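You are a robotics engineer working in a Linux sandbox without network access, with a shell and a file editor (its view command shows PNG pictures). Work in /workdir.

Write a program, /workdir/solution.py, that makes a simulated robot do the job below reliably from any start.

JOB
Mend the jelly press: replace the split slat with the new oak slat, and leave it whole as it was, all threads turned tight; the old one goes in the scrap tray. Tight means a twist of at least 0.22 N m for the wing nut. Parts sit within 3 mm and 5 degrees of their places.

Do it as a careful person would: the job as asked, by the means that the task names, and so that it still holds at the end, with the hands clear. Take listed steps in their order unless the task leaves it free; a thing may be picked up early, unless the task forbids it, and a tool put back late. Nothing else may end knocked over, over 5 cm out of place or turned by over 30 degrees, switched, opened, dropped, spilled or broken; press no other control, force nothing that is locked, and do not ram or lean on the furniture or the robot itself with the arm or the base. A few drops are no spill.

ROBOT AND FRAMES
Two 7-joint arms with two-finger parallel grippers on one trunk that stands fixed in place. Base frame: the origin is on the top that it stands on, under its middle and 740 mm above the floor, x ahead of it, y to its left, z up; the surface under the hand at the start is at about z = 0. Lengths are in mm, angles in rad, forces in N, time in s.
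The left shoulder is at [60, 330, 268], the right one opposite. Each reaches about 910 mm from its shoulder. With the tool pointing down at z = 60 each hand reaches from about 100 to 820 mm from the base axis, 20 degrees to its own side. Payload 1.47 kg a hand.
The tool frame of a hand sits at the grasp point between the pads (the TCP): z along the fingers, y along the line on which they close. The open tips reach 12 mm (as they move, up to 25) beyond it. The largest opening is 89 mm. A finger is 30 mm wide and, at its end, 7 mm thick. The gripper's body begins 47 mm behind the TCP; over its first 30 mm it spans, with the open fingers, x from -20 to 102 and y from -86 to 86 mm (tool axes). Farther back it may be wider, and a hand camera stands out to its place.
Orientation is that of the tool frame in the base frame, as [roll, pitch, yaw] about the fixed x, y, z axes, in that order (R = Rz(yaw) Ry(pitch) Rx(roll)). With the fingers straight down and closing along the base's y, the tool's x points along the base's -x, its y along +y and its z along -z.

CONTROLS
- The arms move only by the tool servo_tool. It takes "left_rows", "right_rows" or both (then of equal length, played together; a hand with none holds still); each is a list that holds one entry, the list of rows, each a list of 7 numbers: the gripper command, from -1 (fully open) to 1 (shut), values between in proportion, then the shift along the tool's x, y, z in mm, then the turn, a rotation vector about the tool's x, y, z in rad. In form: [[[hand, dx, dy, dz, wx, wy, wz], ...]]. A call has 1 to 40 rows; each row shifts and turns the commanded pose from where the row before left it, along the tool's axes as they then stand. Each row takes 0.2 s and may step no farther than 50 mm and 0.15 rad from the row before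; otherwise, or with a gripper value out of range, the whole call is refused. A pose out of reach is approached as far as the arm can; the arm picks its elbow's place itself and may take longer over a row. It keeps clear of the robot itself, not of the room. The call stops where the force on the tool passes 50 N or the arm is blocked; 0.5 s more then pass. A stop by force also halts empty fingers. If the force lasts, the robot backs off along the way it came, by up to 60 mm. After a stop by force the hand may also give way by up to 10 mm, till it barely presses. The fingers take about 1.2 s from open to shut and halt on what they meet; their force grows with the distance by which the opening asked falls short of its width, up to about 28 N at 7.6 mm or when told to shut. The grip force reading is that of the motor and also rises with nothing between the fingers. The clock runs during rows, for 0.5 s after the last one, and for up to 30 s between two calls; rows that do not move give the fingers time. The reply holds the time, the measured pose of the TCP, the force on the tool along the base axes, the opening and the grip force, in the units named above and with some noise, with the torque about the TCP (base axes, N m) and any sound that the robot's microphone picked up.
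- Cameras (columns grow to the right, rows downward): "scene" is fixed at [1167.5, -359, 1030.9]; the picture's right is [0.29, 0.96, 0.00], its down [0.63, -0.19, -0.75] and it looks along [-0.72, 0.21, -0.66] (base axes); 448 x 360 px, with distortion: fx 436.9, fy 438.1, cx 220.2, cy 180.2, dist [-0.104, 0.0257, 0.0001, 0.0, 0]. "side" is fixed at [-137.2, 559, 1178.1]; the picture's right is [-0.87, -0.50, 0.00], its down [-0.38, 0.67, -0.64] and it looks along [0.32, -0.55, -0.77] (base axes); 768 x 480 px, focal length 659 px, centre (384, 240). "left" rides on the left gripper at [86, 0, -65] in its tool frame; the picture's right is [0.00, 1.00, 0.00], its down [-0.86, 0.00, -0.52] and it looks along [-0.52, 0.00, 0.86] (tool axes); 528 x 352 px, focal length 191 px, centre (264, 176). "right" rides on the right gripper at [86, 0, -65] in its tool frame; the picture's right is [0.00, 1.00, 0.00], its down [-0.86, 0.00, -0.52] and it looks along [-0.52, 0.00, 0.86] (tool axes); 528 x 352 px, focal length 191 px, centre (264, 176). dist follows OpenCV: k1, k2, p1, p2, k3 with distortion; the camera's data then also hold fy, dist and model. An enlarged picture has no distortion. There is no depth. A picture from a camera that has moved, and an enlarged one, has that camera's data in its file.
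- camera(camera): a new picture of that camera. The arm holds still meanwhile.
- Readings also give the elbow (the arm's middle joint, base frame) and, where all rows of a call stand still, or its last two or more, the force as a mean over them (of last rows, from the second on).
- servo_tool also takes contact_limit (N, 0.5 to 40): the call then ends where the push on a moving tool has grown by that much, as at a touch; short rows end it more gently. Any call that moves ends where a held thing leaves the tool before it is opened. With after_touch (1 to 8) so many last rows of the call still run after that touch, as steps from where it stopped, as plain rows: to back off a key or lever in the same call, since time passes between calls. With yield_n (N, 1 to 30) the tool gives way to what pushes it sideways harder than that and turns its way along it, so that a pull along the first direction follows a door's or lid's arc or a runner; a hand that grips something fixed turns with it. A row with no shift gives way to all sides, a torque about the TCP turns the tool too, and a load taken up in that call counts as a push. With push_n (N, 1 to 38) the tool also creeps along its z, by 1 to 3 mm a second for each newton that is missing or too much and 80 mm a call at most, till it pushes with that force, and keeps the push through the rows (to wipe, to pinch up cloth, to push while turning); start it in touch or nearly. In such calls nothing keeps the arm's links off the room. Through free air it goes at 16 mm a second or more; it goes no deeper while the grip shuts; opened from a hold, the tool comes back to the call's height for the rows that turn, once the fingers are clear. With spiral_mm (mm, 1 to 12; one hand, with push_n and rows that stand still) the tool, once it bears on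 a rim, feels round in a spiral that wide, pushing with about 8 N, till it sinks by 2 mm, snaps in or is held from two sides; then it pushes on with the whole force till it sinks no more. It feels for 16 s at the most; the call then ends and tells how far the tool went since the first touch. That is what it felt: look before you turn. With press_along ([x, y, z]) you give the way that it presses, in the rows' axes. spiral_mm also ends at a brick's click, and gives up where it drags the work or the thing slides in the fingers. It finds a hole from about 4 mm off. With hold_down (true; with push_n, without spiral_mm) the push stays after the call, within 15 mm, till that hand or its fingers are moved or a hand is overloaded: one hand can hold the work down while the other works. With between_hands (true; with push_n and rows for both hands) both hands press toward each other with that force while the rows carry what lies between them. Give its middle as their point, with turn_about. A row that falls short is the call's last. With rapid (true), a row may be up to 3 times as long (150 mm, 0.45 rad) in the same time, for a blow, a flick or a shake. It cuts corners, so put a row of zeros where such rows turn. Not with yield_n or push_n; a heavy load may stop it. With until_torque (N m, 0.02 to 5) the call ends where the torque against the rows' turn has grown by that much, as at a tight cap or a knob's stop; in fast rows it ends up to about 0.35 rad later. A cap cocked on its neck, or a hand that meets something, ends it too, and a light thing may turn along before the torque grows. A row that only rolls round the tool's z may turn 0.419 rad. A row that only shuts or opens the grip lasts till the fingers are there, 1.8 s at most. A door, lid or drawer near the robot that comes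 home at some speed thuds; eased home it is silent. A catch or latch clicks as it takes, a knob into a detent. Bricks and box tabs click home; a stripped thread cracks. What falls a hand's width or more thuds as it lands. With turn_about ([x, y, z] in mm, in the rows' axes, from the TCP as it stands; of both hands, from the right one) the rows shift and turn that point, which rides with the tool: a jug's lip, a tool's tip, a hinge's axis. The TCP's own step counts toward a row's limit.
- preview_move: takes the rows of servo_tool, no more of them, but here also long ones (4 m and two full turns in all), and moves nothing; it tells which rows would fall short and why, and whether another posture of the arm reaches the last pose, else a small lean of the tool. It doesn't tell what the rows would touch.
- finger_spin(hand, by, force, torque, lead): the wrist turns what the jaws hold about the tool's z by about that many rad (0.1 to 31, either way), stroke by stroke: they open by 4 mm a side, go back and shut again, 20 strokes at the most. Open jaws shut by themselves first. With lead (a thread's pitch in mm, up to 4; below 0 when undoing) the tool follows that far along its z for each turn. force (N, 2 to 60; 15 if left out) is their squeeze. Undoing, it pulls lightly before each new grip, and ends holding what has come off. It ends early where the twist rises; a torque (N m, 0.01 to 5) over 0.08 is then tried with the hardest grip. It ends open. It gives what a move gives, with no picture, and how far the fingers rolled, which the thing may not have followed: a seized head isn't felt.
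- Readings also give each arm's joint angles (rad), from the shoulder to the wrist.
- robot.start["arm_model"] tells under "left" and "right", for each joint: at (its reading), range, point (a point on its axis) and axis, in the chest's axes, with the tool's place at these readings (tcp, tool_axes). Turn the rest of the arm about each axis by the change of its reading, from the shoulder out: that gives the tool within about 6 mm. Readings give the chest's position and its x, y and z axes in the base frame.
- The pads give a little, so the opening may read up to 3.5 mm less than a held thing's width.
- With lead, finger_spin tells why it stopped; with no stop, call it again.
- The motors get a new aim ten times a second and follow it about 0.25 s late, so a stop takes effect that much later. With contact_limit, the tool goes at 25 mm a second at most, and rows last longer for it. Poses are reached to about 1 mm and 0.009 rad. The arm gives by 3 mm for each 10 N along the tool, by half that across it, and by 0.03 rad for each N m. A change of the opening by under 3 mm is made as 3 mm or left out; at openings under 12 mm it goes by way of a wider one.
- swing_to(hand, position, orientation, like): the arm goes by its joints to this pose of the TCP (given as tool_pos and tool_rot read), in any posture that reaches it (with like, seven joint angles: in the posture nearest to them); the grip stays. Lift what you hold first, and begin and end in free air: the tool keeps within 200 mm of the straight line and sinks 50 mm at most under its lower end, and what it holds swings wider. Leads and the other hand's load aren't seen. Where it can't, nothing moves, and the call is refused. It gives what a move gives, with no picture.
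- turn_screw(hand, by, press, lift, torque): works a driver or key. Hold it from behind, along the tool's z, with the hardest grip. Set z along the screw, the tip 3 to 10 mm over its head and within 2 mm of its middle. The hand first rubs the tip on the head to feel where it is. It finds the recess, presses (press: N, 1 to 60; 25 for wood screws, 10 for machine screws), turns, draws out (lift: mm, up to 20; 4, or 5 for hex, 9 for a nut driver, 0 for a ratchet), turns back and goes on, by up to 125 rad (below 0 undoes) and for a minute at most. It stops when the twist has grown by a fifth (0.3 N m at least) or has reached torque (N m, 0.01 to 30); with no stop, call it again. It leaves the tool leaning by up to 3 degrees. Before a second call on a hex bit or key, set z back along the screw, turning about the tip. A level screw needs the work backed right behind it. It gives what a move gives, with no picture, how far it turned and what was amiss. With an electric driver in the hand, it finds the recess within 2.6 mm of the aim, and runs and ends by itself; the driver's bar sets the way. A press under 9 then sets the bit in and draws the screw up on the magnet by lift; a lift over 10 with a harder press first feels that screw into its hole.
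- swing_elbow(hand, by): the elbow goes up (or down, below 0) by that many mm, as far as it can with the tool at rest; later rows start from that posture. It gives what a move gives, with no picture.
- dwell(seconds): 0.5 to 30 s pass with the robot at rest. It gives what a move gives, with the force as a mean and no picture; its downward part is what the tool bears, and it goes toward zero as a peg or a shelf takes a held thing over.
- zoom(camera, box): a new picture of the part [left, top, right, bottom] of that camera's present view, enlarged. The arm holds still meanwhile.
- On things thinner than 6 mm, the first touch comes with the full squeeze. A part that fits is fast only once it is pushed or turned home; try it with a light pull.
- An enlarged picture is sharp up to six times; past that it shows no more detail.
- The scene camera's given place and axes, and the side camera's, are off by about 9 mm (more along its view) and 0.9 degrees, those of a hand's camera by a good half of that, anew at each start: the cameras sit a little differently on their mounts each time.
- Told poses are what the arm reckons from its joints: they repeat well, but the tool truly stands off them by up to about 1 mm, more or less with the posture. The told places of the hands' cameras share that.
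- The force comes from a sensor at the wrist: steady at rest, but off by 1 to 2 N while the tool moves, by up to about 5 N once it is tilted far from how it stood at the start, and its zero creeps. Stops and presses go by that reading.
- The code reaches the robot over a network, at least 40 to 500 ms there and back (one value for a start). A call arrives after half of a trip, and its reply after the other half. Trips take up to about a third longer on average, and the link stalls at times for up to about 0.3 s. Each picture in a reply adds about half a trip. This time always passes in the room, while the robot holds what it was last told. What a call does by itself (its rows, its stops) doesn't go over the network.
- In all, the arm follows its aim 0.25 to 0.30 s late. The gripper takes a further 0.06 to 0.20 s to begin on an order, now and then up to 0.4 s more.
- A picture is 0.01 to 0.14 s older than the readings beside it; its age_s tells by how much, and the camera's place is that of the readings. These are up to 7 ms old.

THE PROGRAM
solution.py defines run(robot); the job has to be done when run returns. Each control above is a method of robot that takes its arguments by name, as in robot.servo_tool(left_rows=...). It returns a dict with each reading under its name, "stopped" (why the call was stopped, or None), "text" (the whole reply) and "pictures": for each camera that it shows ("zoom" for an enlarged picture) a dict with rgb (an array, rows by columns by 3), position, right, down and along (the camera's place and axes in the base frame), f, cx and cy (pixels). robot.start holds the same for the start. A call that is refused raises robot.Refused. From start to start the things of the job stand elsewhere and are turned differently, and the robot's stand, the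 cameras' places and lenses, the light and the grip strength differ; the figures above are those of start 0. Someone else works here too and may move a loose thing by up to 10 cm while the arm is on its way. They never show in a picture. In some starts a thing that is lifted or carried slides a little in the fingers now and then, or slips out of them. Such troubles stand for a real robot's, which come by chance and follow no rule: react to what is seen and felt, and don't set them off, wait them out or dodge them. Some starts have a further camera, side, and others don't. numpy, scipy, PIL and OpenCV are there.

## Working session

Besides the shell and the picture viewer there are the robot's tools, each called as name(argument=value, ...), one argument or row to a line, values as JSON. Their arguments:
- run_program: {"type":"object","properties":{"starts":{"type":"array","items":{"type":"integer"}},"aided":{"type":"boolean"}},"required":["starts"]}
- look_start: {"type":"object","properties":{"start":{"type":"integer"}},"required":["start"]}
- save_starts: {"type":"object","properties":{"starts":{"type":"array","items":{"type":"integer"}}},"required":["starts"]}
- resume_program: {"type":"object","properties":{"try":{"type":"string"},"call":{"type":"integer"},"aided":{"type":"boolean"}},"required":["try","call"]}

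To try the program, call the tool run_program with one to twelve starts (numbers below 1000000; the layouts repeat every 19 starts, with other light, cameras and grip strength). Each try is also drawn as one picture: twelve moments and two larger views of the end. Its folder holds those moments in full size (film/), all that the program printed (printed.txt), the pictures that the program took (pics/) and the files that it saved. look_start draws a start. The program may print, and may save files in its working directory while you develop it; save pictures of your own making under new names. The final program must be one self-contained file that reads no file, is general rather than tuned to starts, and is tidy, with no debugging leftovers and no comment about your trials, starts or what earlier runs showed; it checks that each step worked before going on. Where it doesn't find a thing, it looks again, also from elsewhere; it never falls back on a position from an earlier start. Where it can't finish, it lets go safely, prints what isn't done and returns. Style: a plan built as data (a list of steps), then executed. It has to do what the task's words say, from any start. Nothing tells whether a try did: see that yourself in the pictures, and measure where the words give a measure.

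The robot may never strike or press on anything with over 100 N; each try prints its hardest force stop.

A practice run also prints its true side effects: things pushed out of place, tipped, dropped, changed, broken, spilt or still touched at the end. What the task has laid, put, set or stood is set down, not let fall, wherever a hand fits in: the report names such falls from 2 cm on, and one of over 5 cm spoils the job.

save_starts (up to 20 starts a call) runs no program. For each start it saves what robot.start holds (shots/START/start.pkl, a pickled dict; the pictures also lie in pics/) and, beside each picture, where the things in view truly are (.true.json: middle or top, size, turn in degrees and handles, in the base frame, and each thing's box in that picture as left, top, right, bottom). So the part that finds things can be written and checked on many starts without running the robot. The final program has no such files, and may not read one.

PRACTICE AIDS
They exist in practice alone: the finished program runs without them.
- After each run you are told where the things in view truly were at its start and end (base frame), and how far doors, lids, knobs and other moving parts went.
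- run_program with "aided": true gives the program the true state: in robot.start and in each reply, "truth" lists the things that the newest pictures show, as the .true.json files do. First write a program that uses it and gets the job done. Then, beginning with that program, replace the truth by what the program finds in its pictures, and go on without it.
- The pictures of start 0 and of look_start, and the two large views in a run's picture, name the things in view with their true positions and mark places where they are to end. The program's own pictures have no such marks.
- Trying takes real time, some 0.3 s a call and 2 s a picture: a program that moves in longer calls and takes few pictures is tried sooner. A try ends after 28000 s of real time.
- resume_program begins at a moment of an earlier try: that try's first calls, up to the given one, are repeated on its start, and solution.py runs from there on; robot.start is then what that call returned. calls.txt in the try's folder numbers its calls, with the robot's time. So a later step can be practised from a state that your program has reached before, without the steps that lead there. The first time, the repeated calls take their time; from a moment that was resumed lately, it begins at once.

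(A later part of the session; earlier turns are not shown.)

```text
truly, at the start (base frame, mm): jelly press base middle [354.0, 58.0, 109.0], turned -129.0 degrees; oak slat middle [268.0, -259.0, 52.0], turned -95.0 degrees; oak slat middle [308.0, 61.0, 68.0], turned -93.0 degrees; oak slat middle [315.0, 33.0, 68.0], turned -57.0 degrees; oak slat middle [337.0, 15.0, 68.0], turned -21.0 degrees; oak slat middle [393.0, 83.0, 68.0], turned 123.0 degrees; oak slat middle [371.0, 101.0, 68.0], turned 159.0 degrees; oak slat middle [342.0, 102.0, 68.0], turned -165.0 degrees; cage hoop middle [354.0, 58.0, 104.0], turned -129.0 degrees; filling collar middle [354.0, 58.0, 123.0], turned -129.0 degrees; press yoke middle [354.0, 58.0, 183.0], turned -129.0 degrees; wing nut middle [409.0, 125.0, 202.0], turned -129.0 degrees; wing nut middle [299.0, -9.0, 202.0], turned -129.0 degrees; split slat middle [318.0, 87.0, 68.0], turned -129.0 degrees; scrap tray inside top [374.0, -330.0, 16.0], turned -95.0 degrees
truly, at the end (base frame, mm): jelly press base middle [354.0, 58.0, 109.0], turned -129.0 degrees; oak slat middle [268.0, -259.0, 52.0], turned -95.0 degrees; oak slat middle [308.0, 61.0, 68.0], turned -93.0 degrees; oak slat middle [315.0, 33.0, 68.0], turned -57.0 degrees; cage hoop middle [354.0, 58.0, 104.0], turned -129.0 degrees; filling collar middle [354.0, 58.0, 123.0], turned -129.0 degrees; press yoke middle [354.0, 58.0, 183.0], turned -129.0 degrees; wing nut middle [409.0, 125.0, 202.0], turned -129.0 degrees; wing nut middle [299.0, -9.0, 202.0], turned -129.0 degrees; split slat middle [318.0, 87.0, 68.0], turned -129.0 degrees; scrap tray inside top [374.0, -330.0, 16.0], turned -95.0 degrees
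Traceback (most recent call last):
  File "solution.py", line 1842, in run
    action(*arguments)
    ~~~~~~^^^^^^^^^^^^
  File "solution.py", line 1300, in find_tray
    fit = self.search(scene.tray, self.overview(round_), places, 8)
  File "solution.py", line 1160, in search
    found = self.candidates(thing, shape, pictures, places, step)
  File "solution.py", line 1154, in candidates
    found += scan(pictures, shape, poses, spots - origin, step, thing.kind.colour)
             ~~~~^^^^^^^^^^^^^^^^^^^^^^^^^^^^^^^^^^^^^^^^^^^^^^^^^^^^^^^^^^^^^^^^^
  File "solution.py", line 592, in scan
    offsets = places[colour_share(pictures, shape, pose, colour, (), places, 80) > 0.2] if colour else places
                     ~~~~~~~~~~~~^^^^^^^^^^^^^^^^^^^^^^^^^^^^^^^^^^^^^^^^^^^^^^^
  File "solution.py", line 583, in colour_share
    matches = np.hstack([picture.sample(picture.mask(colour), picture.surface(shape, pose, others, count), offsets)
                         ~~~~~~~~~~~~~~^^^^^^^^^^^^^^^^^^^^^^^^^^^^^^^^^^^^^^^^^^^^^^^^^^^^^^^^^^^^^^^^^^^^^^^^^^^^
  File "solution.py", line 426, in sample
    return cv2.remap(layers.reshape(-1, width), columns, rows + np.float32(layer * height), cv2.INTER_NEAREST)
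           ~~~~~~~~~^^^^^^^^^^^^^^^^^^^^^^^^^^^^^^^^^^^^^^^^^^^^^^^^^^^^^^^^^^^^^^^^^^^^^^^^^^^^^^^^^^^^^^^^^^
cv2.error: OpenCV(4.12.0) /io/opencv/modules/imgproc/src/imgwarp.cpp:1703: error: (-215:Assertion failed) !_map1.empty() in function 'remap'

start 252: the program crashed; ended at 40 s after 21 calls; force stops 0; side effects: none; picture: runs/061_start252/film.png
truly, at the start (base frame, mm): jelly press base middle [336.0, 99.0, 109.0], turned -90.0 degrees; oak slat middle [312.0, -170.0, 52.0], turned -86.0 degrees; oak slat middle [299.0, 72.0, 68.0], turned -54.0 degrees; oak slat middle [350.0, 56.0, 68.0], turned 18.0 degrees; oak slat middle [373.0, 73.0, 68.0], turned 54.0 degrees; oak slat middle [350.0, 143.0, 68.0], turned 162.0 degrees; oak slat middle [321.0, 143.0, 68.0], turned -162.0 degrees; oak slat middle [299.0, 126.0, 68.0], turned -126.0 degrees; cage hoop middle [336.0, 99.0, 104.0], turned -90.0 degrees; filling collar middle [336.0, 99.0, 123.0], turned -90.0 degrees; press yoke middle [336.0, 99.0, 183.0], turned -90.0 degrees; wing nut middle [335.0, 186.0, 202.0], turned -90.0 degrees; wing nut middle [336.0, 12.0, 202.0], turned -90.0 degrees; split slat middle [290.0, 99.0, 68.0], turned -90.0 degrees; scrap tray inside top [417.0, -151.0, 16.0], turned 133.0 degrees; scrap tray middle [417.0, -151.0, 25.0], turned 133.0 degrees
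truly, at the end (base frame, mm): jelly press base middle [336.0, 99.0, 109.0], turned -90.0 degrees; oak slat middle [312.0, -170.0, 52.0], turned -86.0 degrees; oak slat middle [299.0, 72.0, 68.0], turned -54.0 degrees; oak slat middle [350.0, 143.0, 68.0], turned 162.0 degrees; oak slat middle [321.0, 143.0, 68.0], turned -162.0 degrees; oak slat middle [299.0, 126.0, 68.0], turned -126.0 degrees; cage hoop middle [336.0, 99.0, 104.0], turned -90.0 degrees; filling collar middle [336.0, 99.0, 123.0], turned -90.0 degrees; press yoke middle [336.0, 99.0, 183.0], turned -90.0 degrees; wing nut middle [335.0, 186.0, 202.0], turned -90.0 degrees; wing nut middle [336.0, 12.0, 202.0], turned -90.0 degrees; split slat middle [290.0, 99.0, 68.0], turned -90.0 degrees; scrap tray inside top [417.0, -151.0, 16.0], turned 133.0 degrees; press board middle [360.0, 33.0, 14.0], turned -86.0 degrees
Traceback (most recent call last):
  File "solution.py", line 1842, in run
    action(*arguments)
    ~~~~~~^^^^^^^^^^^^
  File "solution.py", line 1300, in find_tray
    fit = self.search(scene.tray, self.overview(round_), places, 8)
  File "solution.py", line 1160, in search
    found = self.candidates(thing, shape, pictures, places, step)
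  File "solution.py", line 1154, in candidates
    found += scan(pictures, shape, poses, spots - origin, step, thing.kind.colour)
             ~~~~^^^^^^^^^^^^^^^^^^^^^^^^^^^^^^^^^^^^^^^^^^^^^^^^^^^^^^^^^^^^^^^^^
  File "solution.py", line 592, in scan
    offsets = places[colour_share(pictures, shape, pose, colour, (), places, 80) > 0.2] if colour else places
                     ~~~~~~~~~~~~^^^^^^^^^^^^^^^^^^^^^^^^^^^^^^^^^^^^^^^^^^^^^^^
  File "solution.py", line 583, in colour_share
    matches = np.hstack([picture.sample(picture.mask(colour), picture.surface(shape, pose, others, count), offsets)
                         ~~~~~~~~~~~~~~^^^^^^^^^^^^^^^^^^^^^^^^^^^^^^^^^^^^^^^^^^^^^^^^^^^^^^^^^^^^^^^^^^^^^^^^^^^^
  File "solution.py", line 426, in sample
    return cv2.remap(layers.reshape(-1, width), columns, rows + np.float32(layer * height), cv2.INTER_NEAREST)
           ~~~~~~~~~^^^^^^^^^^^^^^^^^^^^^^^^^^^^^^^^^^^^^^^^^^^^^^^^^^^^^^^^^^^^^^^^^^^^^^^^^^^^^^^^^^^^^^^^^^
cv2.error: OpenCV(4.12.0) /io/opencv/modules/imgproc/src/imgwarp.cpp:1703: error: (-215:Assertion failed) !_map1.empty() in function 'remap'

start 253: the program crashed; ended at 50 s after 22 calls; force stops 0; side effects: none; picture: runs/061_start253/film.png
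truly, at the start (base frame, mm): jelly press base middle [237.0, -73.0, 109.0], turned -87.0 degrees; oak slat middle [205.0, -235.0, 52.0], turned -90.0 degrees; oak slat middle [201.0, -101.0, 68.0], turned -51.0 degrees; oak slat middle [225.0, -117.0, 68.0], turned -15.0 degrees; oak slat middle [253.0, -116.0, 68.0], turned 21.0 degrees; oak slat middle [275.0, -98.0, 68.0], turned 57.0 degrees; oak slat middle [283.0, -70.0, 68.0], turned 93.0 degrees; oak slat middle [273.0, -44.0, 68.0], turned 129.0 degrees; oak slat middle [249.0, -28.0, 68.0], turned 165.0 degrees; oak slat middle [221.0, -30.0, 68.0], turned -159.0 degrees; oak slat middle [198.0, -47.0, 68.0], turned -123.0 degrees; cage hoop middle [237.0, -73.0, 104.0], turned -87.0 degrees; filling collar middle [237.0, -73.0, 123.0], turned -87.0 degrees; press yoke middle [237.0, -73.0, 183.0], turned -87.0 degrees; wing nut middle [233.0, 14.0, 202.0], turned -87.0 degrees; wing nut middle [241.0, -159.0, 202.0], turned -87.0 degrees
truly, at the end (base frame, mm): jelly press base middle [237.0, -73.0, 109.0], turned -87.0 degrees; oak slat middle [205.0, -235.0, 52.0], turned -90.0 degrees; oak slat middle [201.0, -101.0, 68.0], turned -51.0 degrees; oak slat middle [253.0, -116.0, 68.0], turned 21.0 degrees; oak slat middle [275.0, -98.0, 68.0], turned 57.0 degrees; oak slat middle [283.0, -70.0, 68.0], turned 93.0 degrees; oak slat middle [273.0, -44.0, 68.0], turned 129.0 degrees; oak slat middle [249.0, -28.0, 68.0], turned 165.0 degrees; oak slat middle [221.0, -30.0, 68.0], turned -159.0 degrees; oak slat middle [198.0, -47.0, 68.0], turned -123.0 degrees; cage hoop middle [237.0, -73.0, 104.0], turned -87.0 degrees; filling collar middle [237.0, -73.0, 123.0], turned -87.0 degrees; press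 yoke middle [237.0, -73.0, 183.0], turned -87.0 degrees; wing nut middle [233.0, 14.0, 202.0], turned -87.0 degrees; wing nut middle [241.0, -159.0, 202.0], turned -87.0 degrees; split slat middle [191.0, -75.0, 68.0], turned -87.0 degrees
Traceback (most recent call last):
  File "solution.py", line 1842, in run
    action(*arguments)
    ~~~~~~^^^^^^^^^^^^
  File "solution.py", line 1300, in find_tray
    fit = self.search(scene.tray, self.overview(round_), places, 8)
  File "solution.py", line 1160, in search
    found = self.candidates(thing, shape, pictures, places, step)
  File "solution.py", line 1154, in candidates
    found += scan(pictures, shape, poses, spots - origin, step, thing.kind.colour)
             ~~~~^^^^^^^^^^^^^^^^^^^^^^^^^^^^^^^^^^^^^^^^^^^^^^^^^^^^^^^^^^^^^^^^^
  File "solution.py", line 592, in scan
    offsets = places[colour_share(pictures, shape, pose, colour, (), places, 80) > 0.2] if colour else places
                     ~~~~~~~~~~~~^^^^^^^^^^^^^^^^^^^^^^^^^^^^^^^^^^^^^^^^^^^^^^^
  File "solution.py", line 583, in colour_share
    matches = np.hstack([picture.sample(picture.mask(colour), picture.surface(shape, pose, others, count), offsets)
                         ~~~~~~~~~~~~~~^^^^^^^^^^^^^^^^^^^^^^^^^^^^^^^^^^^^^^^^^^^^^^^^^^^^^^^^^^^^^^^^^^^^^^^^^^^^
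  File "solution.py", line 426, in sample
    return cv2.remap(layers.reshape(-1, width), columns, rows + np.float32(layer * height), cv2.INTER_NEAREST)
           ~~~~~~~~~^^^^^^^^^^^^^^^^^^^^^^^^^^^^^^^^^^^^^^^^^^^^^^^^^^^^^^^^^^^^^^^^^^^^^^^^^^^^^^^^^^^^^^^^^^
cv2.error: OpenCV(4.12.0) /io/opencv/modules/imgproc/src/imgwarp.cpp:1703: error: (-215:Assertion failed) !_map1.empty() in function 'remap'

start 254: the program crashed; ended at 42 s after 21 calls; force stops 0; side effects: none; picture: runs/061_start254/film.png
truly, at the start (base frame, mm): jelly press base middle [371.0, 91.0, 109.0], turned -77.0 degrees; oak slat middle [275.0, -224.0, 52.0], turned -96.0 degrees; oak slat middle [341.0, 56.0, 68.0], turned -41.0 degrees; oak slat middle [367.0, 45.0, 68.0], turned -5.0 degrees; oak slat middle [395.0, 51.0, 68.0], turned 31.0 degrees; oak slat middle [414.0, 73.0, 68.0], turned 67.0 degrees; oak slat middle [416.0, 101.0, 68.0], turned 103.0 degrees; oak slat middle [401.0, 125.0, 68.0], turned 139.0 degrees; oak slat middle [375.0, 136.0, 68.0], turned 175.0 degrees; oak slat middle [348.0, 130.0, 68.0], turned -149.0 degrees; oak slat middle [329.0, 109.0, 68.0], turned -113.0 degrees; cage hoop middle [371.0, 91.0, 104.0], turned -77.0 degrees; filling collar middle [371.0, 91.0, 123.0], turned -77.0 degrees; press yoke middle [371.0, 91.0, 183.0], turned -77.0 degrees; wing nut middle [352.0, 175.0, 202.0], turned -77.0 degrees; wing nut middle [391.0, 6.0, 202.0], turned -77.0 degrees
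truly, at the end (base frame, mm): jelly press base middle [371.0, 91.0, 109.0], turned -77.0 degrees; oak slat middle [275.0, -224.0, 52.0], turned -96.0 degrees; oak slat middle [395.0, 51.0, 68.0], turned 31.0 degrees; oak slat middle [414.0, 73.0, 68.0], turned 67.0 degrees; oak slat middle [416.0, 101.0, 68.0], turned 103.0 degrees; oak slat middle [401.0, 125.0, 68.0], turned 139.0 degrees; oak slat middle [375.0, 136.0, 68.0], turned 175.0 degrees; oak slat middle [348.0, 130.0, 68.0], turned -149.0 degrees; oak slat middle [329.0, 109.0, 68.0], turned -113.0 degrees; cage hoop middle [371.0, 91.0, 104.0], turned -77.0 degrees; filling collar middle [371.0, 91.0, 123.0], turned -77.0 degrees; press yoke middle [371.0, 91.0, 183.0], turned -77.0 degrees; wing nut middle [352.0, 175.0, 202.0], turned -77.0 degrees; wing nut middle [391.0, 6.0, 202.0], turned -77.0 degrees; split slat middle [326.0, 80.0, 68.0], turned -77.0 degrees; scrap tray inside top [379.0, -298.0, 16.0], turned -96.0 degrees
Traceback (most recent call last):
  File "solution.py", line 1842, in run
    action(*arguments)
    ~~~~~~^^^^^^^^^^^^
  File "solution.py", line 1300, in find_tray
    fit = self.search(scene.tray, self.overview(round_), places, 8)
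  File "solution.py", line 1160, in search
    found = self.candidates(thing, shape, pictures, places, step)
  File "solution.py", line 1154, in candidates
    found += scan(pictures, shape, poses, spots - origin, step, thing.kind.colour)
             ~~~~^^^^^^^^^^^^^^^^^^^^^^^^^^^^^^^^^^^^^^^^^^^^^^^^^^^^^^^^^^^^^^^^^
  File "solution.py", line 592, in scan
    offsets = places[colour_share(pictures, shape, pose, colour, (), places, 80) > 0.2] if colour else places
                     ~~~~~~~~~~~~^^^^^^^^^^^^^^^^^^^^^^^^^^^^^^^^^^^^^^^^^^^^^^^
  File "solution.py", line 583, in colour_share
    matches = np.hstack([picture.sample(picture.mask(colour), picture.surface(shape, pose, others, count), offsets)
                         ~~~~~~~~~~~~~~^^^^^^^^^^^^^^^^^^^^^^^^^^^^^^^^^^^^^^^^^^^^^^^^^^^^^^^^^^^^^^^^^^^^^^^^^^^^
  File "solution.py", line 426, in sample
    return cv2.remap(layers.reshape(-1, width), columns, rows + np.float32(layer * height), cv2.INTER_NEAREST)
           ~~~~~~~~~^^^^^^^^^^^^^^^^^^^^^^^^^^^^^^^^^^^^^^^^^^^^^^^^^^^^^^^^^^^^^^^^^^^^^^^^^^^^^^^^^^^^^^^^^^
cv2.error: OpenCV(4.12.0) /io/opencv/modules/imgproc/src/imgwarp.cpp:1703: error: (-215:Assertion failed) !_map1.empty() in function 'remap'

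start 255: the program crashed; ended at 43 s after 21 calls; force stops 0; side effects: none; picture: runs/061_start255/film.png
truly, at the start (base frame, mm): jelly press base middle [289.0, 125.0, 109.0], turned -119.0 degrees; oak slat middle [202.0, -123.0, 52.0], turned -99.0 degrees; oak slat middle [243.0, 119.0, 68.0], turned -83.0 degrees; oak slat middle [281.0, 80.0, 68.0], turned -11.0 degrees; oak slat middle [309.0, 84.0, 68.0], turned 25.0 degrees; oak slat middle [329.0, 103.0, 68.0], turned 61.0 degrees; oak slat middle [335.0, 131.0, 68.0], turned 97.0 degrees; oak slat middle [322.0, 157.0, 68.0], turned 133.0 degrees; oak slat middle [297.0, 171.0, 68.0], turned 169.0 degrees; oak slat middle [269.0, 167.0, 68.0], turned -155.0 degrees; cage hoop middle [289.0, 125.0, 104.0], turned -119.0 degrees; filling collar middle [289.0, 125.0, 123.0], turned -119.0 degrees; press yoke middle [289.0, 125.0, 183.0], turned -119.0 degrees; wing nut middle [331.0, 202.0, 202.0], turned -119.0 degrees; wing nut middle [247.0, 49.0, 202.0], turned -119.0 degrees; split slat middle [249.0, 147.0, 68.0], turned -119.0 degrees
truly, at the end (base frame, mm): jelly press base middle [289.0, 125.0, 109.0], turned -119.0 degrees; oak slat middle [202.0, -123.0, 52.0], turned -99.0 degrees; oak slat middle [243.0, 119.0, 68.0], turned -83.0 degrees; oak slat middle [281.0, 80.0, 68.0], turned -11.0 degrees; oak slat middle [309.0, 84.0, 68.0], turned 25.0 degrees; oak slat middle [329.0, 103.0, 68.0], turned 61.0 degrees; oak slat middle [335.0, 131.0, 68.0], turned 97.0 degrees; oak slat middle [322.0, 157.0, 68.0], turned 133.0 degrees; oak slat middle [297.0, 171.0, 68.0], turned 169.0 degrees; oak slat middle [269.0, 167.0, 68.0], turned -155.0 degrees;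 cage hoop middle [289.0, 125.0, 104.0], turned -119.0 degrees; filling collar middle [289.0, 125.0, 123.0], turned -119.0 degrees; press yoke middle [289.0, 125.0, 183.0], turned -119.0 degrees; wing nut middle [331.0, 202.0, 202.0], turned -119.0 degrees; wing nut middle [247.0, 49.0, 202.0], turned -119.0 degrees; split slat middle [249.0, 147.0, 68.0], turned -119.0 degrees
Traceback (most recent call last):
  File "solution.py", line 1842, in run
    action(*arguments)
    ~~~~~~^^^^^^^^^^^^
  File "solution.py", line 1300, in find_tray
    fit = self.search(scene.tray, self.overview(round_), places, 8)
  File "solution.py", line 1160, in search
    found = self.candidates(thing, shape, pictures, places, step)
  File "solution.py", line 1154, in candidates
    found += scan(pictures, shape, poses, spots - origin, step, thing.kind.colour)
             ~~~~^^^^^^^^^^^^^^^^^^^^^^^^^^^^^^^^^^^^^^^^^^^^^^^^^^^^^^^^^^^^^^^^^
  File "solution.py", line 592, in scan
    offsets = places[colour_share(pictures, shape, pose, colour, (), places, 80) > 0.2] if colour else places
                     ~~~~~~~~~~~~^^^^^^^^^^^^^^^^^^^^^^^^^^^^^^^^^^^^^^^^^^^^^^^
  File "solution.py", line 583, in colour_share
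    matches = np.hstack([picture.sample(picture.mask(colour), picture.surface(shape, pose, others, count), offsets)
                         ~~~~~~~~~~~~~~^^^^^^^^^^^^^^^^^^^^^^^^^^^^^^^^^^^^^^^^^^^^^^^^^^^^^^^^^^^^^^^^^^^^^^^^^^^^
  File "solution.py", line 426, in sample
    return cv2.remap(layers.reshape(-1, width), columns, rows + np.float32(layer * height), cv2.INTER_NEAREST)
           ~~~~~~~~~^^^^^^^^^^^^^^^^^^^^^^^^^^^^^^^^^^^^^^^^^^^^^^^^^^^^^^^^^^^^^^^^^^^^^^^^^^^^^^^^^^^^^^^^^^
cv2.error: OpenCV(4.12.0) /io/opencv/modules/imgproc/src/imgwarp.cpp:1703: error: (-215:Assertion failed) !_map1.empty() in function 'remap'

start 256: the program crashed; ended at 38 s after 21 calls; force stops 0; side effects: none; picture: runs/061_start256/film.png
truly, at the start (base frame, mm): jelly press base middle [294.0, 107.0, 109.0], turned -113.0 degrees; oak slat middle [251.0, -208.0, 52.0], turned -85.0 degrees; oak slat middle [250.0, 96.0, 68.0], turned -77.0 degrees; oak slat middle [291.0, 61.0, 68.0], turned -5.0 degrees; oak slat middle [318.0, 68.0, 68.0], turned 31.0 degrees; oak slat middle [337.0, 89.0, 68.0], turned 67.0 degrees; oak slat middle [339.0, 117.0, 68.0], turned 103.0 degrees; oak slat middle [325.0, 142.0, 68.0], turned 139.0 degrees; oak slat middle [298.0, 153.0, 68.0], turned 175.0 degrees; oak slat middle [271.0, 146.0, 68.0], turned -149.0 degrees; cage hoop middle [294.0, 107.0, 104.0], turned -113.0 degrees; filling collar middle [294.0, 107.0, 123.0], turned -113.0 degrees; press yoke middle [294.0, 107.0, 183.0], turned -113.0 degrees; wing nut middle [328.0, 187.0, 202.0], turned -113.0 degrees; wing nut middle [261.0, 27.0, 202.0], turned -113.0 degrees; split slat middle [252.0, 125.0, 68.0], turned -113.0 degrees
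truly, at the end (base frame, mm): jelly press base middle [294.0, 107.0, 109.0], turned -113.0 degrees; oak slat middle [251.0, -208.0, 52.0], turned -85.0 degrees; oak slat middle [250.0, 96.0, 68.0], turned -77.0 degrees; oak slat middle [291.0, 61.0, 68.0], turned -5.0 degrees; oak slat middle [318.0, 68.0, 68.0], turned 31.0 degrees; oak slat middle [337.0, 89.0, 68.0], turned 67.0 degrees; oak slat middle [339.0, 117.0, 68.0], turned 103.0 degrees; oak slat middle [325.0, 142.0, 68.0], turned 139.0 degrees; oak slat middle [298.0, 153.0, 68.0], turned 175.0 degrees; oak slat middle [271.0, 146.0, 68.0], turned -149.0 degrees; cage hoop middle [294.0, 107.0, 104.0], turned -113.0 degrees; filling collar middle [294.0, 107.0, 123.0], turned -113.0 degrees; press yoke middle [294.0, 107.0, 183.0], turned -113.0 degrees; wing nut middle [328.0, 187.0, 202.0], turned -113.0 degrees; wing nut middle [261.0, 27.0, 202.0], turned -113.0 degrees; split slat middle [252.0, 125.0, 68.0], turned -113.0 degrees
Traceback (most recent call last):
  File "solution.py", line 1842, in run
    action(*arguments)
    ~~~~~~^^^^^^^^^^^^
  File "solution.py", line 1300, in find_tray
    fit = self.search(scene.tray, self.overview(round_), places, 8)
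  File "solution.py", line 1160, in search
    found = self.candidates(thing, shape, pictures, places, step)
  File "solution.py", line 1154, in candidates
    found += scan(pictures, shape, poses, spots - origin, step, thing.kind.colour)
             ~~~~^^^^^^^^^^^^^^^^^^^^^^^^^^^^^^^^^^^^^^^^^^^^^^^^^^^^^^^^^^^^^^^^^
  File "solution.py", line 592, in scan
    offsets = places[colour_share(pictures, shape, pose, colour, (), places, 80) > 0.2] if colour else places
                     ~~~~~~~~~~~~^^^^^^^^^^^^^^^^^^^^^^^^^^^^^^^^^^^^^^^^^^^^^^^
  File "solution.py", line 583, in colour_share
    matches = np.hstack([picture.sample(picture.mask(colour), picture.surface(shape, pose, others, count), offsets)
                         ~~~~~~~~~~~~~~^^^^^^^^^^^^^^^^^^^^^^^^^^^^^^^^^^^^^^^^^^^^^^^^^^^^^^^^^^^^^^^^^^^^^^^^^^^^
  File "solution.py", line 426, in sample
    return cv2.remap(layers.reshape(-1, width), columns, rows + np.float32(layer * height), cv2.INTER_NEAREST)
           ~~~~~~~~~^^^^^^^^^^^^^^^^^^^^^^^^^^^^^^^^^^^^^^^^^^^^^^^^^^^^^^^^^^^^^^^^^^^^^^^^^^^^^^^^^^^^^^^^^^
cv2.error: OpenCV(4.12.0) /io/opencv/modules/imgproc/src/imgwarp.cpp:1703: error: (-215:Assertion failed) !_map1.empty() in function 'remap'

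start 257: the program crashed; ended at 50 s after 22 calls; force stops 0; side effects: none; picture: runs/061_start257/film.png
truly, at the start (base frame, mm): jelly press base middle [228.0, -81.0, 109.0], turned -65.0 degrees; oak slat middle [222.0, -375.0, 52.0], turned -87.0 degrees; oak slat middle [205.0, -121.0, 68.0], turned -29.0 degrees; oak slat middle [233.0, -126.0, 68.0], turned 7.0 degrees; oak slat middle [259.0, -115.0, 68.0], turned 43.0 degrees; oak slat middle [273.0, -90.0, 68.0], turned 79.0 degrees; oak slat middle [270.0, -62.0, 68.0], turned 115.0 degrees; oak slat middle [251.0, -41.0, 68.0], turned 151.0 degrees; oak slat middle [223.0, -35.0, 68.0], turned -173.0 degrees; oak slat middle [197.0, -47.0, 68.0], turned -137.0 degrees; oak slat middle [183.0, -72.0, 68.0], turned -101.0 degrees; cage hoop middle [228.0, -81.0, 104.0], turned -65.0 degrees; filling collar middle [228.0, -81.0, 123.0], turned -65.0 degrees; press yoke middle [228.0, -81.0, 183.0], turned -65.0 degrees; wing nut middle [192.0, -2.0, 202.0], turned -65.0 degrees; wing nut middle [264.0, -160.0, 202.0], turned -65.0 degrees
truly, at the end (base frame, mm): jelly press base middle [228.0, -81.0, 109.0], turned -65.0 degrees; oak slat middle [222.0, -375.0, 52.0], turned -87.0 degrees; oak slat middle [233.0, -126.0, 68.0], turned 7.0 degrees; oak slat middle [259.0, -115.0, 68.0], turned 43.0 degrees; oak slat middle [273.0, -90.0, 68.0], turned 79.0 degrees; oak slat middle [270.0, -62.0, 68.0], turned 115.0 degrees; oak slat middle [251.0, -41.0, 68.0], turned 151.0 degrees; oak slat middle [223.0, -35.0, 68.0], turned -173.0 degrees; oak slat middle [197.0, -47.0, 68.0], turned -137.0 degrees; oak slat middle [183.0, -72.0, 68.0], turned -101.0 degrees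; cage hoop middle [228.0, -81.0, 104.0], turned -65.0 degrees; filling collar middle [228.0, -81.0, 123.0], turned -65.0 degrees; press yoke middle [228.0, -81.0, 183.0], turned -65.0 degrees; wing nut middle [192.0, -2.0, 202.0], turned -65.0 degrees; wing nut middle [264.0, -160.0, 202.0], turned -65.0 degrees; split slat middle [186.0, -100.0, 68.0], turned -65.0 degrees
Traceback (most recent call last):
  File "solution.py", line 1842, in run
    action(*arguments)
    ~~~~~~^^^^^^^^^^^^
  File "solution.py", line 1300, in find_tray
    fit = self.search(scene.tray, self.overview(round_), places, 8)
  File "solution.py", line 1160, in search
    found = self.candidates(thing, shape, pictures, places, step)
  File "solution.py", line 1154, in candidates
    found += scan(pictures, shape, poses, spots - origin, step, thing.kind.colour)
             ~~~~^^^^^^^^^^^^^^^^^^^^^^^^^^^^^^^^^^^^^^^^^^^^^^^^^^^^^^^^^^^^^^^^^
  File "solution.py", line 592, in scan
    offsets = places[colour_share(pictures, shape, pose, colour, (), places, 80) > 0.2] if colour else places
                     ~~~~~~~~~~~~^^^^^^^^^^^^^^^^^^^^^^^^^^^^^^^^^^^^^^^^^^^^^^^
  File "solution.py", line 583, in colour_share
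    matches = np.hstack([picture.sample(picture.mask(colour), picture.surface(shape, pose, others, count), offsets)
                         ~~~~~~~~~~~~~~^^^^^^^^^^^^^^^^^^^^^^^^^^^^^^^^^^^^^^^^^^^^^^^^^^^^^^^^^^^^^^^^^^^^^^^^^^^^
  File "solution.py", line 426, in sample
    return cv2.remap(layers.reshape(-1, width), columns, rows + np.float32(layer * height), cv2.INTER_NEAREST)
           ~~~~~~~~~^^^^^^^^^^^^^^^^^^^^^^^^^^^^^^^^^^^^^^^^^^^^^^^^^^^^^^^^^^^^^^^^^^^^^^^^^^^^^^^^^^^^^^^^^^
cv2.error: OpenCV(4.12.0) /io/opencv/modules/imgproc/src/imgwarp.cpp:1703: error: (-215:Assertion failed) !_map1.empty() in function 'remap'

start 258: the program crashed; ended at 43 s after 21 calls; force stops 0; side effects: none; picture: runs/061_start258/film.png
truly, at the start (base frame, mm): jelly press base middle [349.0, -18.0, 109.0], turned -72.0 degrees; oak slat middle [310.0, -172.0, 52.0], turned -90.0 degrees; oak slat middle [321.0, -55.0, 68.0], turned -36.0 degrees; oak slat middle [348.0, -64.0, 68.0], turned 0.0 degrees; oak slat middle [375.0, -56.0, 68.0], turned 36.0 degrees; oak slat middle [392.0, -33.0, 68.0], turned 72.0 degrees; oak slat middle [392.0, -4.0, 68.0], turned 108.0 degrees; oak slat middle [376.0, 19.0, 68.0], turned 144.0 degrees; oak slat middle [349.0, 28.0, 68.0], turned 180.0 degrees; oak slat middle [322.0, 19.0, 68.0], turned -144.0 degrees; oak slat middle [305.0, -4.0, 68.0], turned -108.0 degrees; cage hoop middle [349.0, -18.0, 104.0], turned -72.0 degrees; filling collar middle [349.0, -18.0, 123.0], turned -72.0 degrees; press yoke middle [349.0, -18.0, 183.0], turned -72.0 degrees; wing nut middle [322.0, 65.0, 202.0], turned -72.0 degrees; wing nut middle [375.0, -101.0, 202.0], turned -72.0 degrees
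truly, at the end (base frame, mm): jelly press base middle [349.0, -18.0, 109.0], turned -72.0 degrees; oak slat middle [310.0, -172.0, 52.0], turned -90.0 degrees; oak slat middle [348.0, -64.0, 68.0], turned 0.0 degrees; oak slat middle [375.0, -56.0, 68.0], turned 36.0 degrees; oak slat middle [392.0, -33.0, 68.0], turned 72.0 degrees; oak slat middle [392.0, -4.0, 68.0], turned 108.0 degrees; oak slat middle [376.0, 19.0, 68.0], turned 144.0 degrees; oak slat middle [349.0, 28.0, 68.0], turned 180.0 degrees; oak slat middle [322.0, 19.0, 68.0], turned -144.0 degrees; oak slat middle [305.0, -4.0, 68.0], turned -108.0 degrees; cage hoop middle [349.0, -18.0, 104.0], turned -72.0 degrees; filling collar middle [349.0, -18.0, 123.0], turned -72.0 degrees; press yoke middle [349.0, -18.0, 183.0], turned -72.0 degrees; wing nut middle [322.0, 65.0, 202.0], turned -72.0 degrees; wing nut middle [375.0, -101.0, 202.0], turned -72.0 degrees; split slat middle [305.0, -32.0, 68.0], turned -72.0 degrees
Traceback (most recent call last):
  File "solution.py", line 1842, in run
    action(*arguments)
    ~~~~~~^^^^^^^^^^^^
  File "solution.py", line 1300, in find_tray
    fit = self.search(scene.tray, self.overview(round_), places, 8)
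  File "solution.py", line 1160, in search
    found = self.candidates(thing, shape, pictures, places, step)
  File "solution.py", line 1154, in candidates
    found += scan(pictures, shape, poses, spots - origin, step, thing.kind.colour)
             ~~~~^^^^^^^^^^^^^^^^^^^^^^^^^^^^^^^^^^^^^^^^^^^^^^^^^^^^^^^^^^^^^^^^^
  File "solution.py", line 592, in scan
    offsets = places[colour_share(pictures, shape, pose, colour, (), places, 80) > 0.2] if colour else places
                     ~~~~~~~~~~~~^^^^^^^^^^^^^^^^^^^^^^^^^^^^^^^^^^^^^^^^^^^^^^^
  File "solution.py", line 583, in colour_share
    matches = np.hstack([picture.sample(picture.mask(colour), picture.surface(shape, pose, others, count), offsets)
                         ~~~~~~~~~~~~~~^^^^^^^^^^^^^^^^^^^^^^^^^^^^^^^^^^^^^^^^^^^^^^^^^^^^^^^^^^^^^^^^^^^^^^^^^^^^
  File "solution.py", line 426, in sample
    return cv2.remap(layers.reshape(-1, width), columns, rows + np.float32(layer * height), cv2.INTER_NEAREST)
           ~~~~~~~~~^^^^^^^^^^^^^^^^^^^^^^^^^^^^^^^^^^^^^^^^^^^^^^^^^^^^^^^^^^^^^^^^^^^^^^^^^^^^^^^^^^^^^^^^^^
cv2.error: OpenCV(4.12.0) /io/opencv/modules/imgproc/src/imgwarp.cpp:1703: error: (-215:Assertion failed) !_map1.empty() in function 'remap'

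start 259: the program crashed; ended at 42 s after 21 calls; force stops 0; side effects: none; picture: runs/061_start259/film.png
truly, at the start (base frame, mm): jelly press base middle [275.0, 24.0, 109.0], turned -76.0 degrees; oak slat middle [271.0, -263.0, 52.0], turned -85.0 degrees; oak slat middle [246.0, -11.0, 68.0], turned -40.0 degrees; oak slat middle [272.0, -22.0, 68.0], turned -4.0 degrees; oak slat middle [318.0, 7.0, 68.0], turned 68.0 degrees; oak slat middle [320.0, 35.0, 68.0], turned 104.0 degrees; oak slat middle [305.0, 59.0, 68.0], turned 140.0 degrees; oak slat middle [278.0, 70.0, 68.0], turned 176.0 degrees; oak slat middle [251.0, 63.0, 68.0], turned -148.0 degrees; oak slat middle [232.0, 41.0, 68.0], turned -112.0 degrees; cage hoop middle [275.0, 24.0, 104.0], turned -76.0 degrees; filling collar middle [275.0, 24.0, 123.0], turned -76.0 degrees; press yoke middle [275.0, 24.0, 183.0], turned -76.0 degrees; wing nut middle [254.0, 108.0, 202.0], turned -76.0 degrees; wing nut middle [296.0, -60.0, 202.0], turned -76.0 degrees; split slat middle [230.0, 13.0, 68.0], turned -76.0 degrees
truly, at the end (base frame, mm): jelly press base middle [275.0, 24.0, 109.0], turned -76.0 degrees; oak slat middle [271.0, -263.0, 52.0], turned -85.0 degrees; oak slat middle [272.0, -22.0, 68.0], turned -4.0 degrees; oak slat middle [318.0, 7.0, 68.0], turned 68.0 degrees; oak slat middle [320.0, 35.0, 68.0], turned 104.0 degrees; oak slat middle [305.0, 59.0, 68.0], turned 140.0 degrees; oak slat middle [278.0, 70.0, 68.0], turned 176.0 degrees; oak slat middle [251.0, 63.0, 68.0], turned -148.0 degrees; oak slat middle [232.0, 41.0, 68.0], turned -112.0 degrees; cage hoop middle [275.0, 24.0, 104.0], turned -76.0 degrees; filling collar middle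 [275.0, 24.0, 123.0], turned -76.0 degrees; press yoke middle [275.0, 24.0, 183.0], turned -76.0 degrees; wing nut middle [254.0, 108.0, 202.0], turned -76.0 degrees; wing nut middle [296.0, -60.0, 202.0], turned -76.0 degrees; split slat middle [230.0, 13.0, 68.0], turned -76.0 degrees; scrap tray inside top [372.0, -231.0, 16.0], turned 154.0 degrees
Traceback (most recent call last):
  File "solution.py", line 1842, in run
    action(*arguments)
    ~~~~~~^^^^^^^^^^^^
  File "solution.py", line 1300, in find_tray
    fit = self.search(scene.tray, self.overview(round_), places, 8)
  File "solution.py", line 1160, in search
    found = self.candidates(thing, shape, pictures, places, step)
  File "solution.py", line 1154, in candidates
    found += scan(pictures, shape, poses, spots - origin, step, thing.kind.colour)
             ~~~~^^^^^^^^^^^^^^^^^^^^^^^^^^^^^^^^^^^^^^^^^^^^^^^^^^^^^^^^^^^^^^^^^
  File "solution.py", line 592, in scan
    offsets = places[colour_share(pictures, shape, pose, colour, (), places, 80) > 0.2] if colour else places
                     ~~~~~~~~~~~~^^^^^^^^^^^^^^^^^^^^^^^^^^^^^^^^^^^^^^^^^^^^^^^
  File "solution.py", line 583, in colour_share
    matches = np.hstack([picture.sample(picture.mask(colour), picture.surface(shape, pose, others, count), offsets)
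                         ~~~~~~~~~~~~~~^^^^^^^^^^^^^^^^^^^^^^^^^^^^^^^^^^^^^^^^^^^^^^^^^^^^^^^^^^^^^^^^^^^^^^^^^^^^
  File "solution.py", line 426, in sample
    return cv2.remap(layers.reshape(-1, width), columns, rows + np.float32(layer * height), cv2.INTER_NEAREST)
           ~~~~~~~~~^^^^^^^^^^^^^^^^^^^^^^^^^^^^^^^^^^^^^^^^^^^^^^^^^^^^^^^^^^^^^^^^^^^^^^^^^^^^^^^^^^^^^^^^^^
cv2.error: OpenCV(4.12.0) /io/opencv/modules/imgproc/src/imgwarp.cpp:1703: error: (-215:Assertion failed) !_map1.empty() in function 'remap'
```

```bash
cd /workdir && cat src/d_vision.py
```

```text
# ---------------------------------------------------------------- vision

class Picture:
    """A picture, its camera's pose as told, and the things known to stand in its way."""

    def __init__(self, data, mount, blockers=()):
        self.rgb = np.asarray(data["rgb"], np.float32)
        self.told = shift(*data["position"])
        self.told[:3, :3] = Rotation.from_matrix(np.c_[data["right"], data["down"], data["along"]]).as_matrix()
        self.camera = self.told @ mount
        self.focal, self.centre = data["f"], np.array([data["cx"], data["cy"]]) - 0.5
        self.size = np.array(self.rgb.shape[1::-1])
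        self.blockers = list(blockers)
        smooth = cv2.GaussianBlur(self.rgb, (0, 0), 0.8)
        self.slopes = [cv2.Sobel(smooth, -1, 1 - axis, axis, scale=1 / 8) for axis in (0, 1)]
        self.faint = max(1.2, 2.0 * float(np.median(np.linalg.norm(self.slopes[0], axis=2))))
        self.edge_map, self.mask = functools.cache(self._edge_map), functools.cache(self._mask)

    @property
    def eye(self):
        return self.camera[:3, 3]

    def project(self, points):
        local = (points - self.eye) @ self.camera[:3, :3]
        return self.centre + self.focal * local[..., :2] / np.maximum(local[..., 2:], 1.0)

    def shows(self, pixels):
        return ((pixels >= 3) & (pixels <= self.size - 4)).all(-1)

    def scale_at(self, point):
        """Pixels for each mm across the line of sight."""
        return self.focal / max((point - self.eye) @ self.camera[:3, 2], 20.0)

    @staticmethod
    def read(image, pixels):
        return cv2.remap(image, pixels.astype(np.float32), None, cv2.INTER_LINEAR, borderMode=cv2.BORDER_REPLICATE)

    def sample(self, layers, points, offsets, layer=0):
        """What a stack of maps of this picture holds at the points, moved by each offset; 0 outside the picture."""
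        if not len(points):
            return np.zeros((len(offsets), 0))
        axes, (width, height) = self.camera[:3, :3], self.size
        x, y, z = np.float32((points - self.eye) @ axes).T[:, None] + np.float32(offsets @ axes).T[..., None]
        scale = np.float32(self.focal) / np.maximum(z, 1)
        columns, rows = x * scale + np.float32(self.centre[0]), y * scale + np.float32(self.centre[1])
        columns[(rows < 0) | (rows > height - 1)] = -2
        return cv2.remap(layers.reshape(-1, width), columns, rows + np.float32(layer * height), cv2.INTER_NEAREST)

    def outline(self, shape, pose, others=(), most=2000):
        """Indices of the shape's edge points that this picture should show, thinned out to most."""
        points = moved(pose, shape.points)
        index = np.flatnonzero(shape.facing(moved(inverse(pose), self.eye)) & self.shows(self.project(points)))
        index = index[np.linspace(0, len(index) - 1, min(len(index), most)).astype(int)]
        return index[in_sight(points[index], self.eye, [*self.blockers, *others, (shape, pose)])]

    def surface(self, shape, pose, others=(), count=300):
        """Points on the shape's surface that this picture should show."""
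        points = moved(pose, shape.skin(count))
        points = points[self.shows(self.project(points))]
        return points[in_sight(points, self.eye, [*self.blockers, *others, (shape, pose)])]

    def colours(self, points):
        columns, rows = np.round(self.project(points)).astype(int).T
        return self.rgb[rows, columns]

    def _mask(self, colour):
        return np.float32(colour(self.rgb))

    def trace(self, shape, pose, index):
        """Those edge points in space and in the picture, and the edges' normals in the picture."""
        points = moved(pose, shape.points[index])
        pixels = self.project(points)
        along = unit(self.project(moved(pose, shape.points[index] + 0.1 * shape.along[index])) - pixels)
        return points, pixels, along[:, ::-1] * [-1, 1]

    def edges_near(self, pixels, normals, reach):
        """Offset along each normal to the likeliest edge within reach, and its weight (0 for none)."""
        steps = np.arange(-np.ceil(reach) - 1, np.ceil(reach) + 1.1, 0.5)
        places = pixels[:, None] + normals[:, None] * steps[:, None]
        dx, dy = (self.read(slope, places) for slope in self.slopes)
        nx, ny = normals[:, 0, None, None], normals[:, 1, None, None]
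        across = np.linalg.norm(dx * nx + dy * ny, axis=2)
        lengthwise = np.linalg.norm(dy * nx - dx * ny, axis=2)
        before, here, after = across[:, :-2], across[:, 1:-1], across[:, 2:]
        peak = (here >= before) & (here > after) & (here > self.faint) & (here > 2 * lengthwise[:, 1:-1])
        offset = steps[1:-1] + 0.25 * (after - before) / np.maximum(2 * here - before - after, 1e-6)
        weight = np.where(peak & (np.abs(offset) <= reach), here / (here + 3 * self.faint), 0)
        best = np.argmax(weight * np.exp(-2 * (np.clip(offset / reach, -1, 1)) ** 2), 1)
        rows = np.arange(len(pixels))
        return np.where(weight[rows, best] > 0, offset[rows, best], 0), weight[rows, best]

    def _edge_map(self, slack):
        """For eight directions, how much more edge runs that way within slack pixels than other ways."""
        dx, dy = self.slopes
        xx, yy, xy = (np.sum(a * b, 2) for a, b in ((dx, dx), (dy, dy), (dx, dy)))
        power, direction = xx + yy, np.arctan2(2 * xy, xx - yy)
        strength = power / (power + (2.5 * self.faint) ** 2)
        disc = cv2.getStructuringElement(cv2.MORPH_ELLIPSE, (2 * slack + 1,) * 2)
        maps = [cv2.dilate(strength * np.maximum(np.cos(direction - k * np.pi / 4), 0) ** 2, disc) for k in range(8)]
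        maps = np.float32([cv2.GaussianBlur(layer, (0, 0), 0.4 + 0.4 * slack) for layer in maps])
        return maps - 0.8 * maps.mean(0)


# Of count edge points that should show, share were seen; of those that run the worst-seen way, weakest were.
Fit = namedtuple("Fit", "pose share weakest count")
# A play tells how far a thing may be off: along x, y, z and about them.
ON_LEVEL = (20, 20, 1e-3, 1e-5, 1e-5, 0.3)
NEARLY_LEVEL = (20, 20, 0.7, 0.003, 0.003, 0.3)
LYING = (20, 20, 2, 0.05, 0.05, 0.3)
IN_SEAT = (1, 1, 1, 0.02, 0.02, 0.3)
FREE = (20, 20, 20, 0.3, 0.3, 0.3)
MOUNT_PLAY = (5, 5, 5, 0.01, 0.01, 0.01)


def edge_equations(picture, shape, pose, index, reach):
    """Edge offsets in mm, their weights, and their slopes by the thing's pose and by the camera's."""
    points, pixels, normals = picture.trace(shape, pose, index)
    scale = picture.scale_at(points.mean(0))
    reach = max(reach * scale, 1.5)
    offset, weight = picture.edges_near(pixels, normals, reach)
    local = moved(inverse(picture.camera), points)
    slope = np.c_[normals, -np.sum(normals * local[:, :2], 1) / local[:, 2]] * picture.focal / local[:, 2:] / scale
    in_space = slope @ picture.camera[:3, :3].T
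    by_pose = np.c_[in_space, np.cross(points - pose[:3, 3], in_space)]
    by_camera = -np.c_[slope, np.cross(local, slope)]
    noise = max(0.2, 0.5 / scale) * np.sqrt(max(1, len(index) / 100))
    return offset / scale, weight / (1 + (3 * offset / reach) ** 2) / noise ** 2, by_pose, by_camera


def adjust(pictures, things, plays, reaches, others=(), calibrate=False):
    """Move the (shape, pose) things, each within its play, till their edges lie on the pictures' edges.

    With calibrate the camera's mount is adjusted as well. Returns the poses and the mount.
    """
    poses = [pose for _, pose in things]
    mount = inverse(pictures[0].told) @ pictures[0].camera
    stiffness = 1 / np.concatenate([*plays, MOUNT_PLAY if calibrate else [1e-9] * 6]) ** 2
    total = np.zeros(len(stiffness))
    for stage, reach in enumerate(reaches):
        if stage % 2 == 0:
            placed = [(shape, pose) for (shape, _), pose in zip(things, poses)]
            seen = [(picture, k, picture.outline(*placed[k], [*placed[:k], *placed[k + 1:], *others]))
                    for picture in pictures for k in range(len(things))]
        for _ in range(3):
            normal, gradient = np.diag(stiffness), -stiffness * total
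            for picture, k, index in seen:
                if len(index):
                    offset, weight, *slopes = edge_equations(picture, things[k][0], poses[k], index, reach)
                    slopes, columns = np.hstack(slopes), np.r_[6 * k:6 * k + 6, -6:0]
                    normal[np.ix_(columns, columns)] += (slopes.T * weight) @ slopes
                    gradient[columns] += slopes.T @ (weight * offset)
            step = np.linalg.solve(normal, gradient)
            total += step
            for k, change in enumerate(step[:-6].reshape(-1, 6)):
                origin = poses[k][:3, 3]
                poses[k] = shift(*(origin + change[:3])) @ turn(*change[3:]) @ shift(*-origin) @ poses[k]
            if calibrate:
                mount = mount @ shift(*step[-6:-3]) @ turn(*step[-3:])
                for picture in pictures:
                    picture.camera = picture.told @ mount
    return poses, mount


def reconcile(pictures, fits, points, guess):
    """One upright pose near the guess, and the camera's mount, that explain the pose fitted to each picture."""
    def unpack(values):
        return guess @ standing(*values[:2], 0, values[2]), shift(*values[3:6]) @ turn(*values[6:])

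    def misses(values):
        pose, mount = unpack(values)
        apart = [moved(inverse(picture.told @ mount) @ pose, points) - moved(inverse(picture.camera) @ fit, points)
                 for picture, fit in zip(pictures, fits)]
        return np.r_[np.ravel(apart), values[3:] / MOUNT_PLAY]

    return unpack(least_squares(misses, np.zeros(9), loss="soft_l1", x_scale="jac").x)


def rarity(normals):
    """A matrix that weighs edges by how few others run their way."""
    return np.linalg.inv(normals.T @ normals + np.eye(2))


def judge(pictures, shape, pose, others=()):
    """How well the shape's visible edge points lie on edges in the pictures."""
    hits = weakest = count = 0
    for picture in pictures:
        index = picture.outline(shape, pose, others)
        if len(index):
            points, pixels, normals = picture.trace(shape, pose, index)
            reach = max(0.4 * picture.scale_at(points.mean(0)), 1.0)
            seen = normals[picture.edges_near(pixels, normals, reach)[1] > 0]
            hits += len(seen)
            weakest += len(index) * np.linalg.eigvals(rarity(normals) @ seen.T @ seen).real.min()
            count += len(index)
    return Fit(pose, hits / (count + 10), weakest / (count + 10), count)


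def refine(pictures, shape, pose, play, others=(), reaches=(2.5, 1.5, 0.8, 0.5)):
    return judge(pictures, shape, adjust(pictures, [(shape, pose)], [play], reaches, others)[0][0], others)


def colour_share(pictures, shape, pose, colour, others=(), offsets=np.zeros((1, 3)), count=300):
    """For each of the offsets, the share of the shape's visible surface that would have that colour."""
    matches = np.hstack([picture.sample(picture.mask(colour), picture.surface(shape, pose, others, count), offsets)
                         for picture in pictures])
    return matches.sum(1) / max(matches.shape[1], 1)


def scan(pictures, shape, poses, places, step, colour=None):
    """(score, pose) for each of the poses shifted to the best of the places, judged by edges within half a step."""
    found = []
    for pose in poses:
        offsets = places[colour_share(pictures, shape, pose, colour, (), places, 80) > 0.2] if colour else places
        if not len(offsets):
            continue
        score, count = np.zeros(len(offsets)), 0
        for picture in pictures:
            index = picture.outline(shape, pose, most=250)
            if len(index):
                points, _, normals = picture.trace(shape, pose, index)
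                way = np.round(np.arctan2(normals[:, 1], normals[:, 0]) * 8 / np.pi).astype(int) % 8
                edges = picture.edge_map(round(0.4 * step * picture.scale_at(pose[:3, 3])))
                weights = np.sum(normals @ rarity(normals) * normals, 1) * len(index) / 2
                score += picture.sample(edges, points, offsets, way) @ weights
                count += len(index)
        found.append((score.max() / (count + 20), shift(*offsets[np.argmax(score)]) @ pose))
    return found


def distinct(found, shape, step, most):
    """The best of the (score, pose) finds, without those that nearly repeat a better one."""
    kept, edges = [], cKDTree(shape.points)
    for score, pose in sorted(found, key=lambda find: -find[0]):
        if len(kept) < most and all(edges.query(moved(inverse(other) @ pose, shape.points[::5]))[0].mean() > 0.6 * step
                                    for _, other in kept):
            kept.append((score, pose))
    return kept


def best_fit(pictures, shape, found, play, step, others=(), colour=None, tries=6):
    """Refine the likeliest of the (score, pose) finds and return the best fit. A doubtful one needs the colour."""
    fits = [Fit(np.eye(4), 0.0, 0.0, 0)]
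    for _, pose in distinct(found, shape, step, tries):
        fit = refine(pictures, shape, pose, play, others, (step, 0.6 * step, 1.5, 1.0, 0.6, 0.5))
        if colour is None or fit.weakest > 0.6 or colour_share(pictures, shape, fit.pose, colour, others)[0] > 0.3:
            fits.append(fit)
    return max(fits, key=lambda fit: fit.share + fit.weakest)


def grid(half, step):
    """Level offsets that cover an oblong with these half sides."""
    lines = [np.arange(-np.ceil(side / step - 0.5), np.ceil(side / step - 0.5) + 1) * step
             for side in np.broadcast_to(half, 2)]
    return np.array([(x, y, 0.0) for x in lines[0] for y in lines[1]])


def turns(points, step, sweep):
    """Turns about the vertical over the sweep, so close that none of the points moves much over a step."""
    radius = np.linalg.norm(points[:, :2], axis=1).max()
    count = 2 * int(sweep * radius / (2.6 * step)) + 1
    return [turn(z=sweep * (k - count // 2) / count) for k in range(count)]
```

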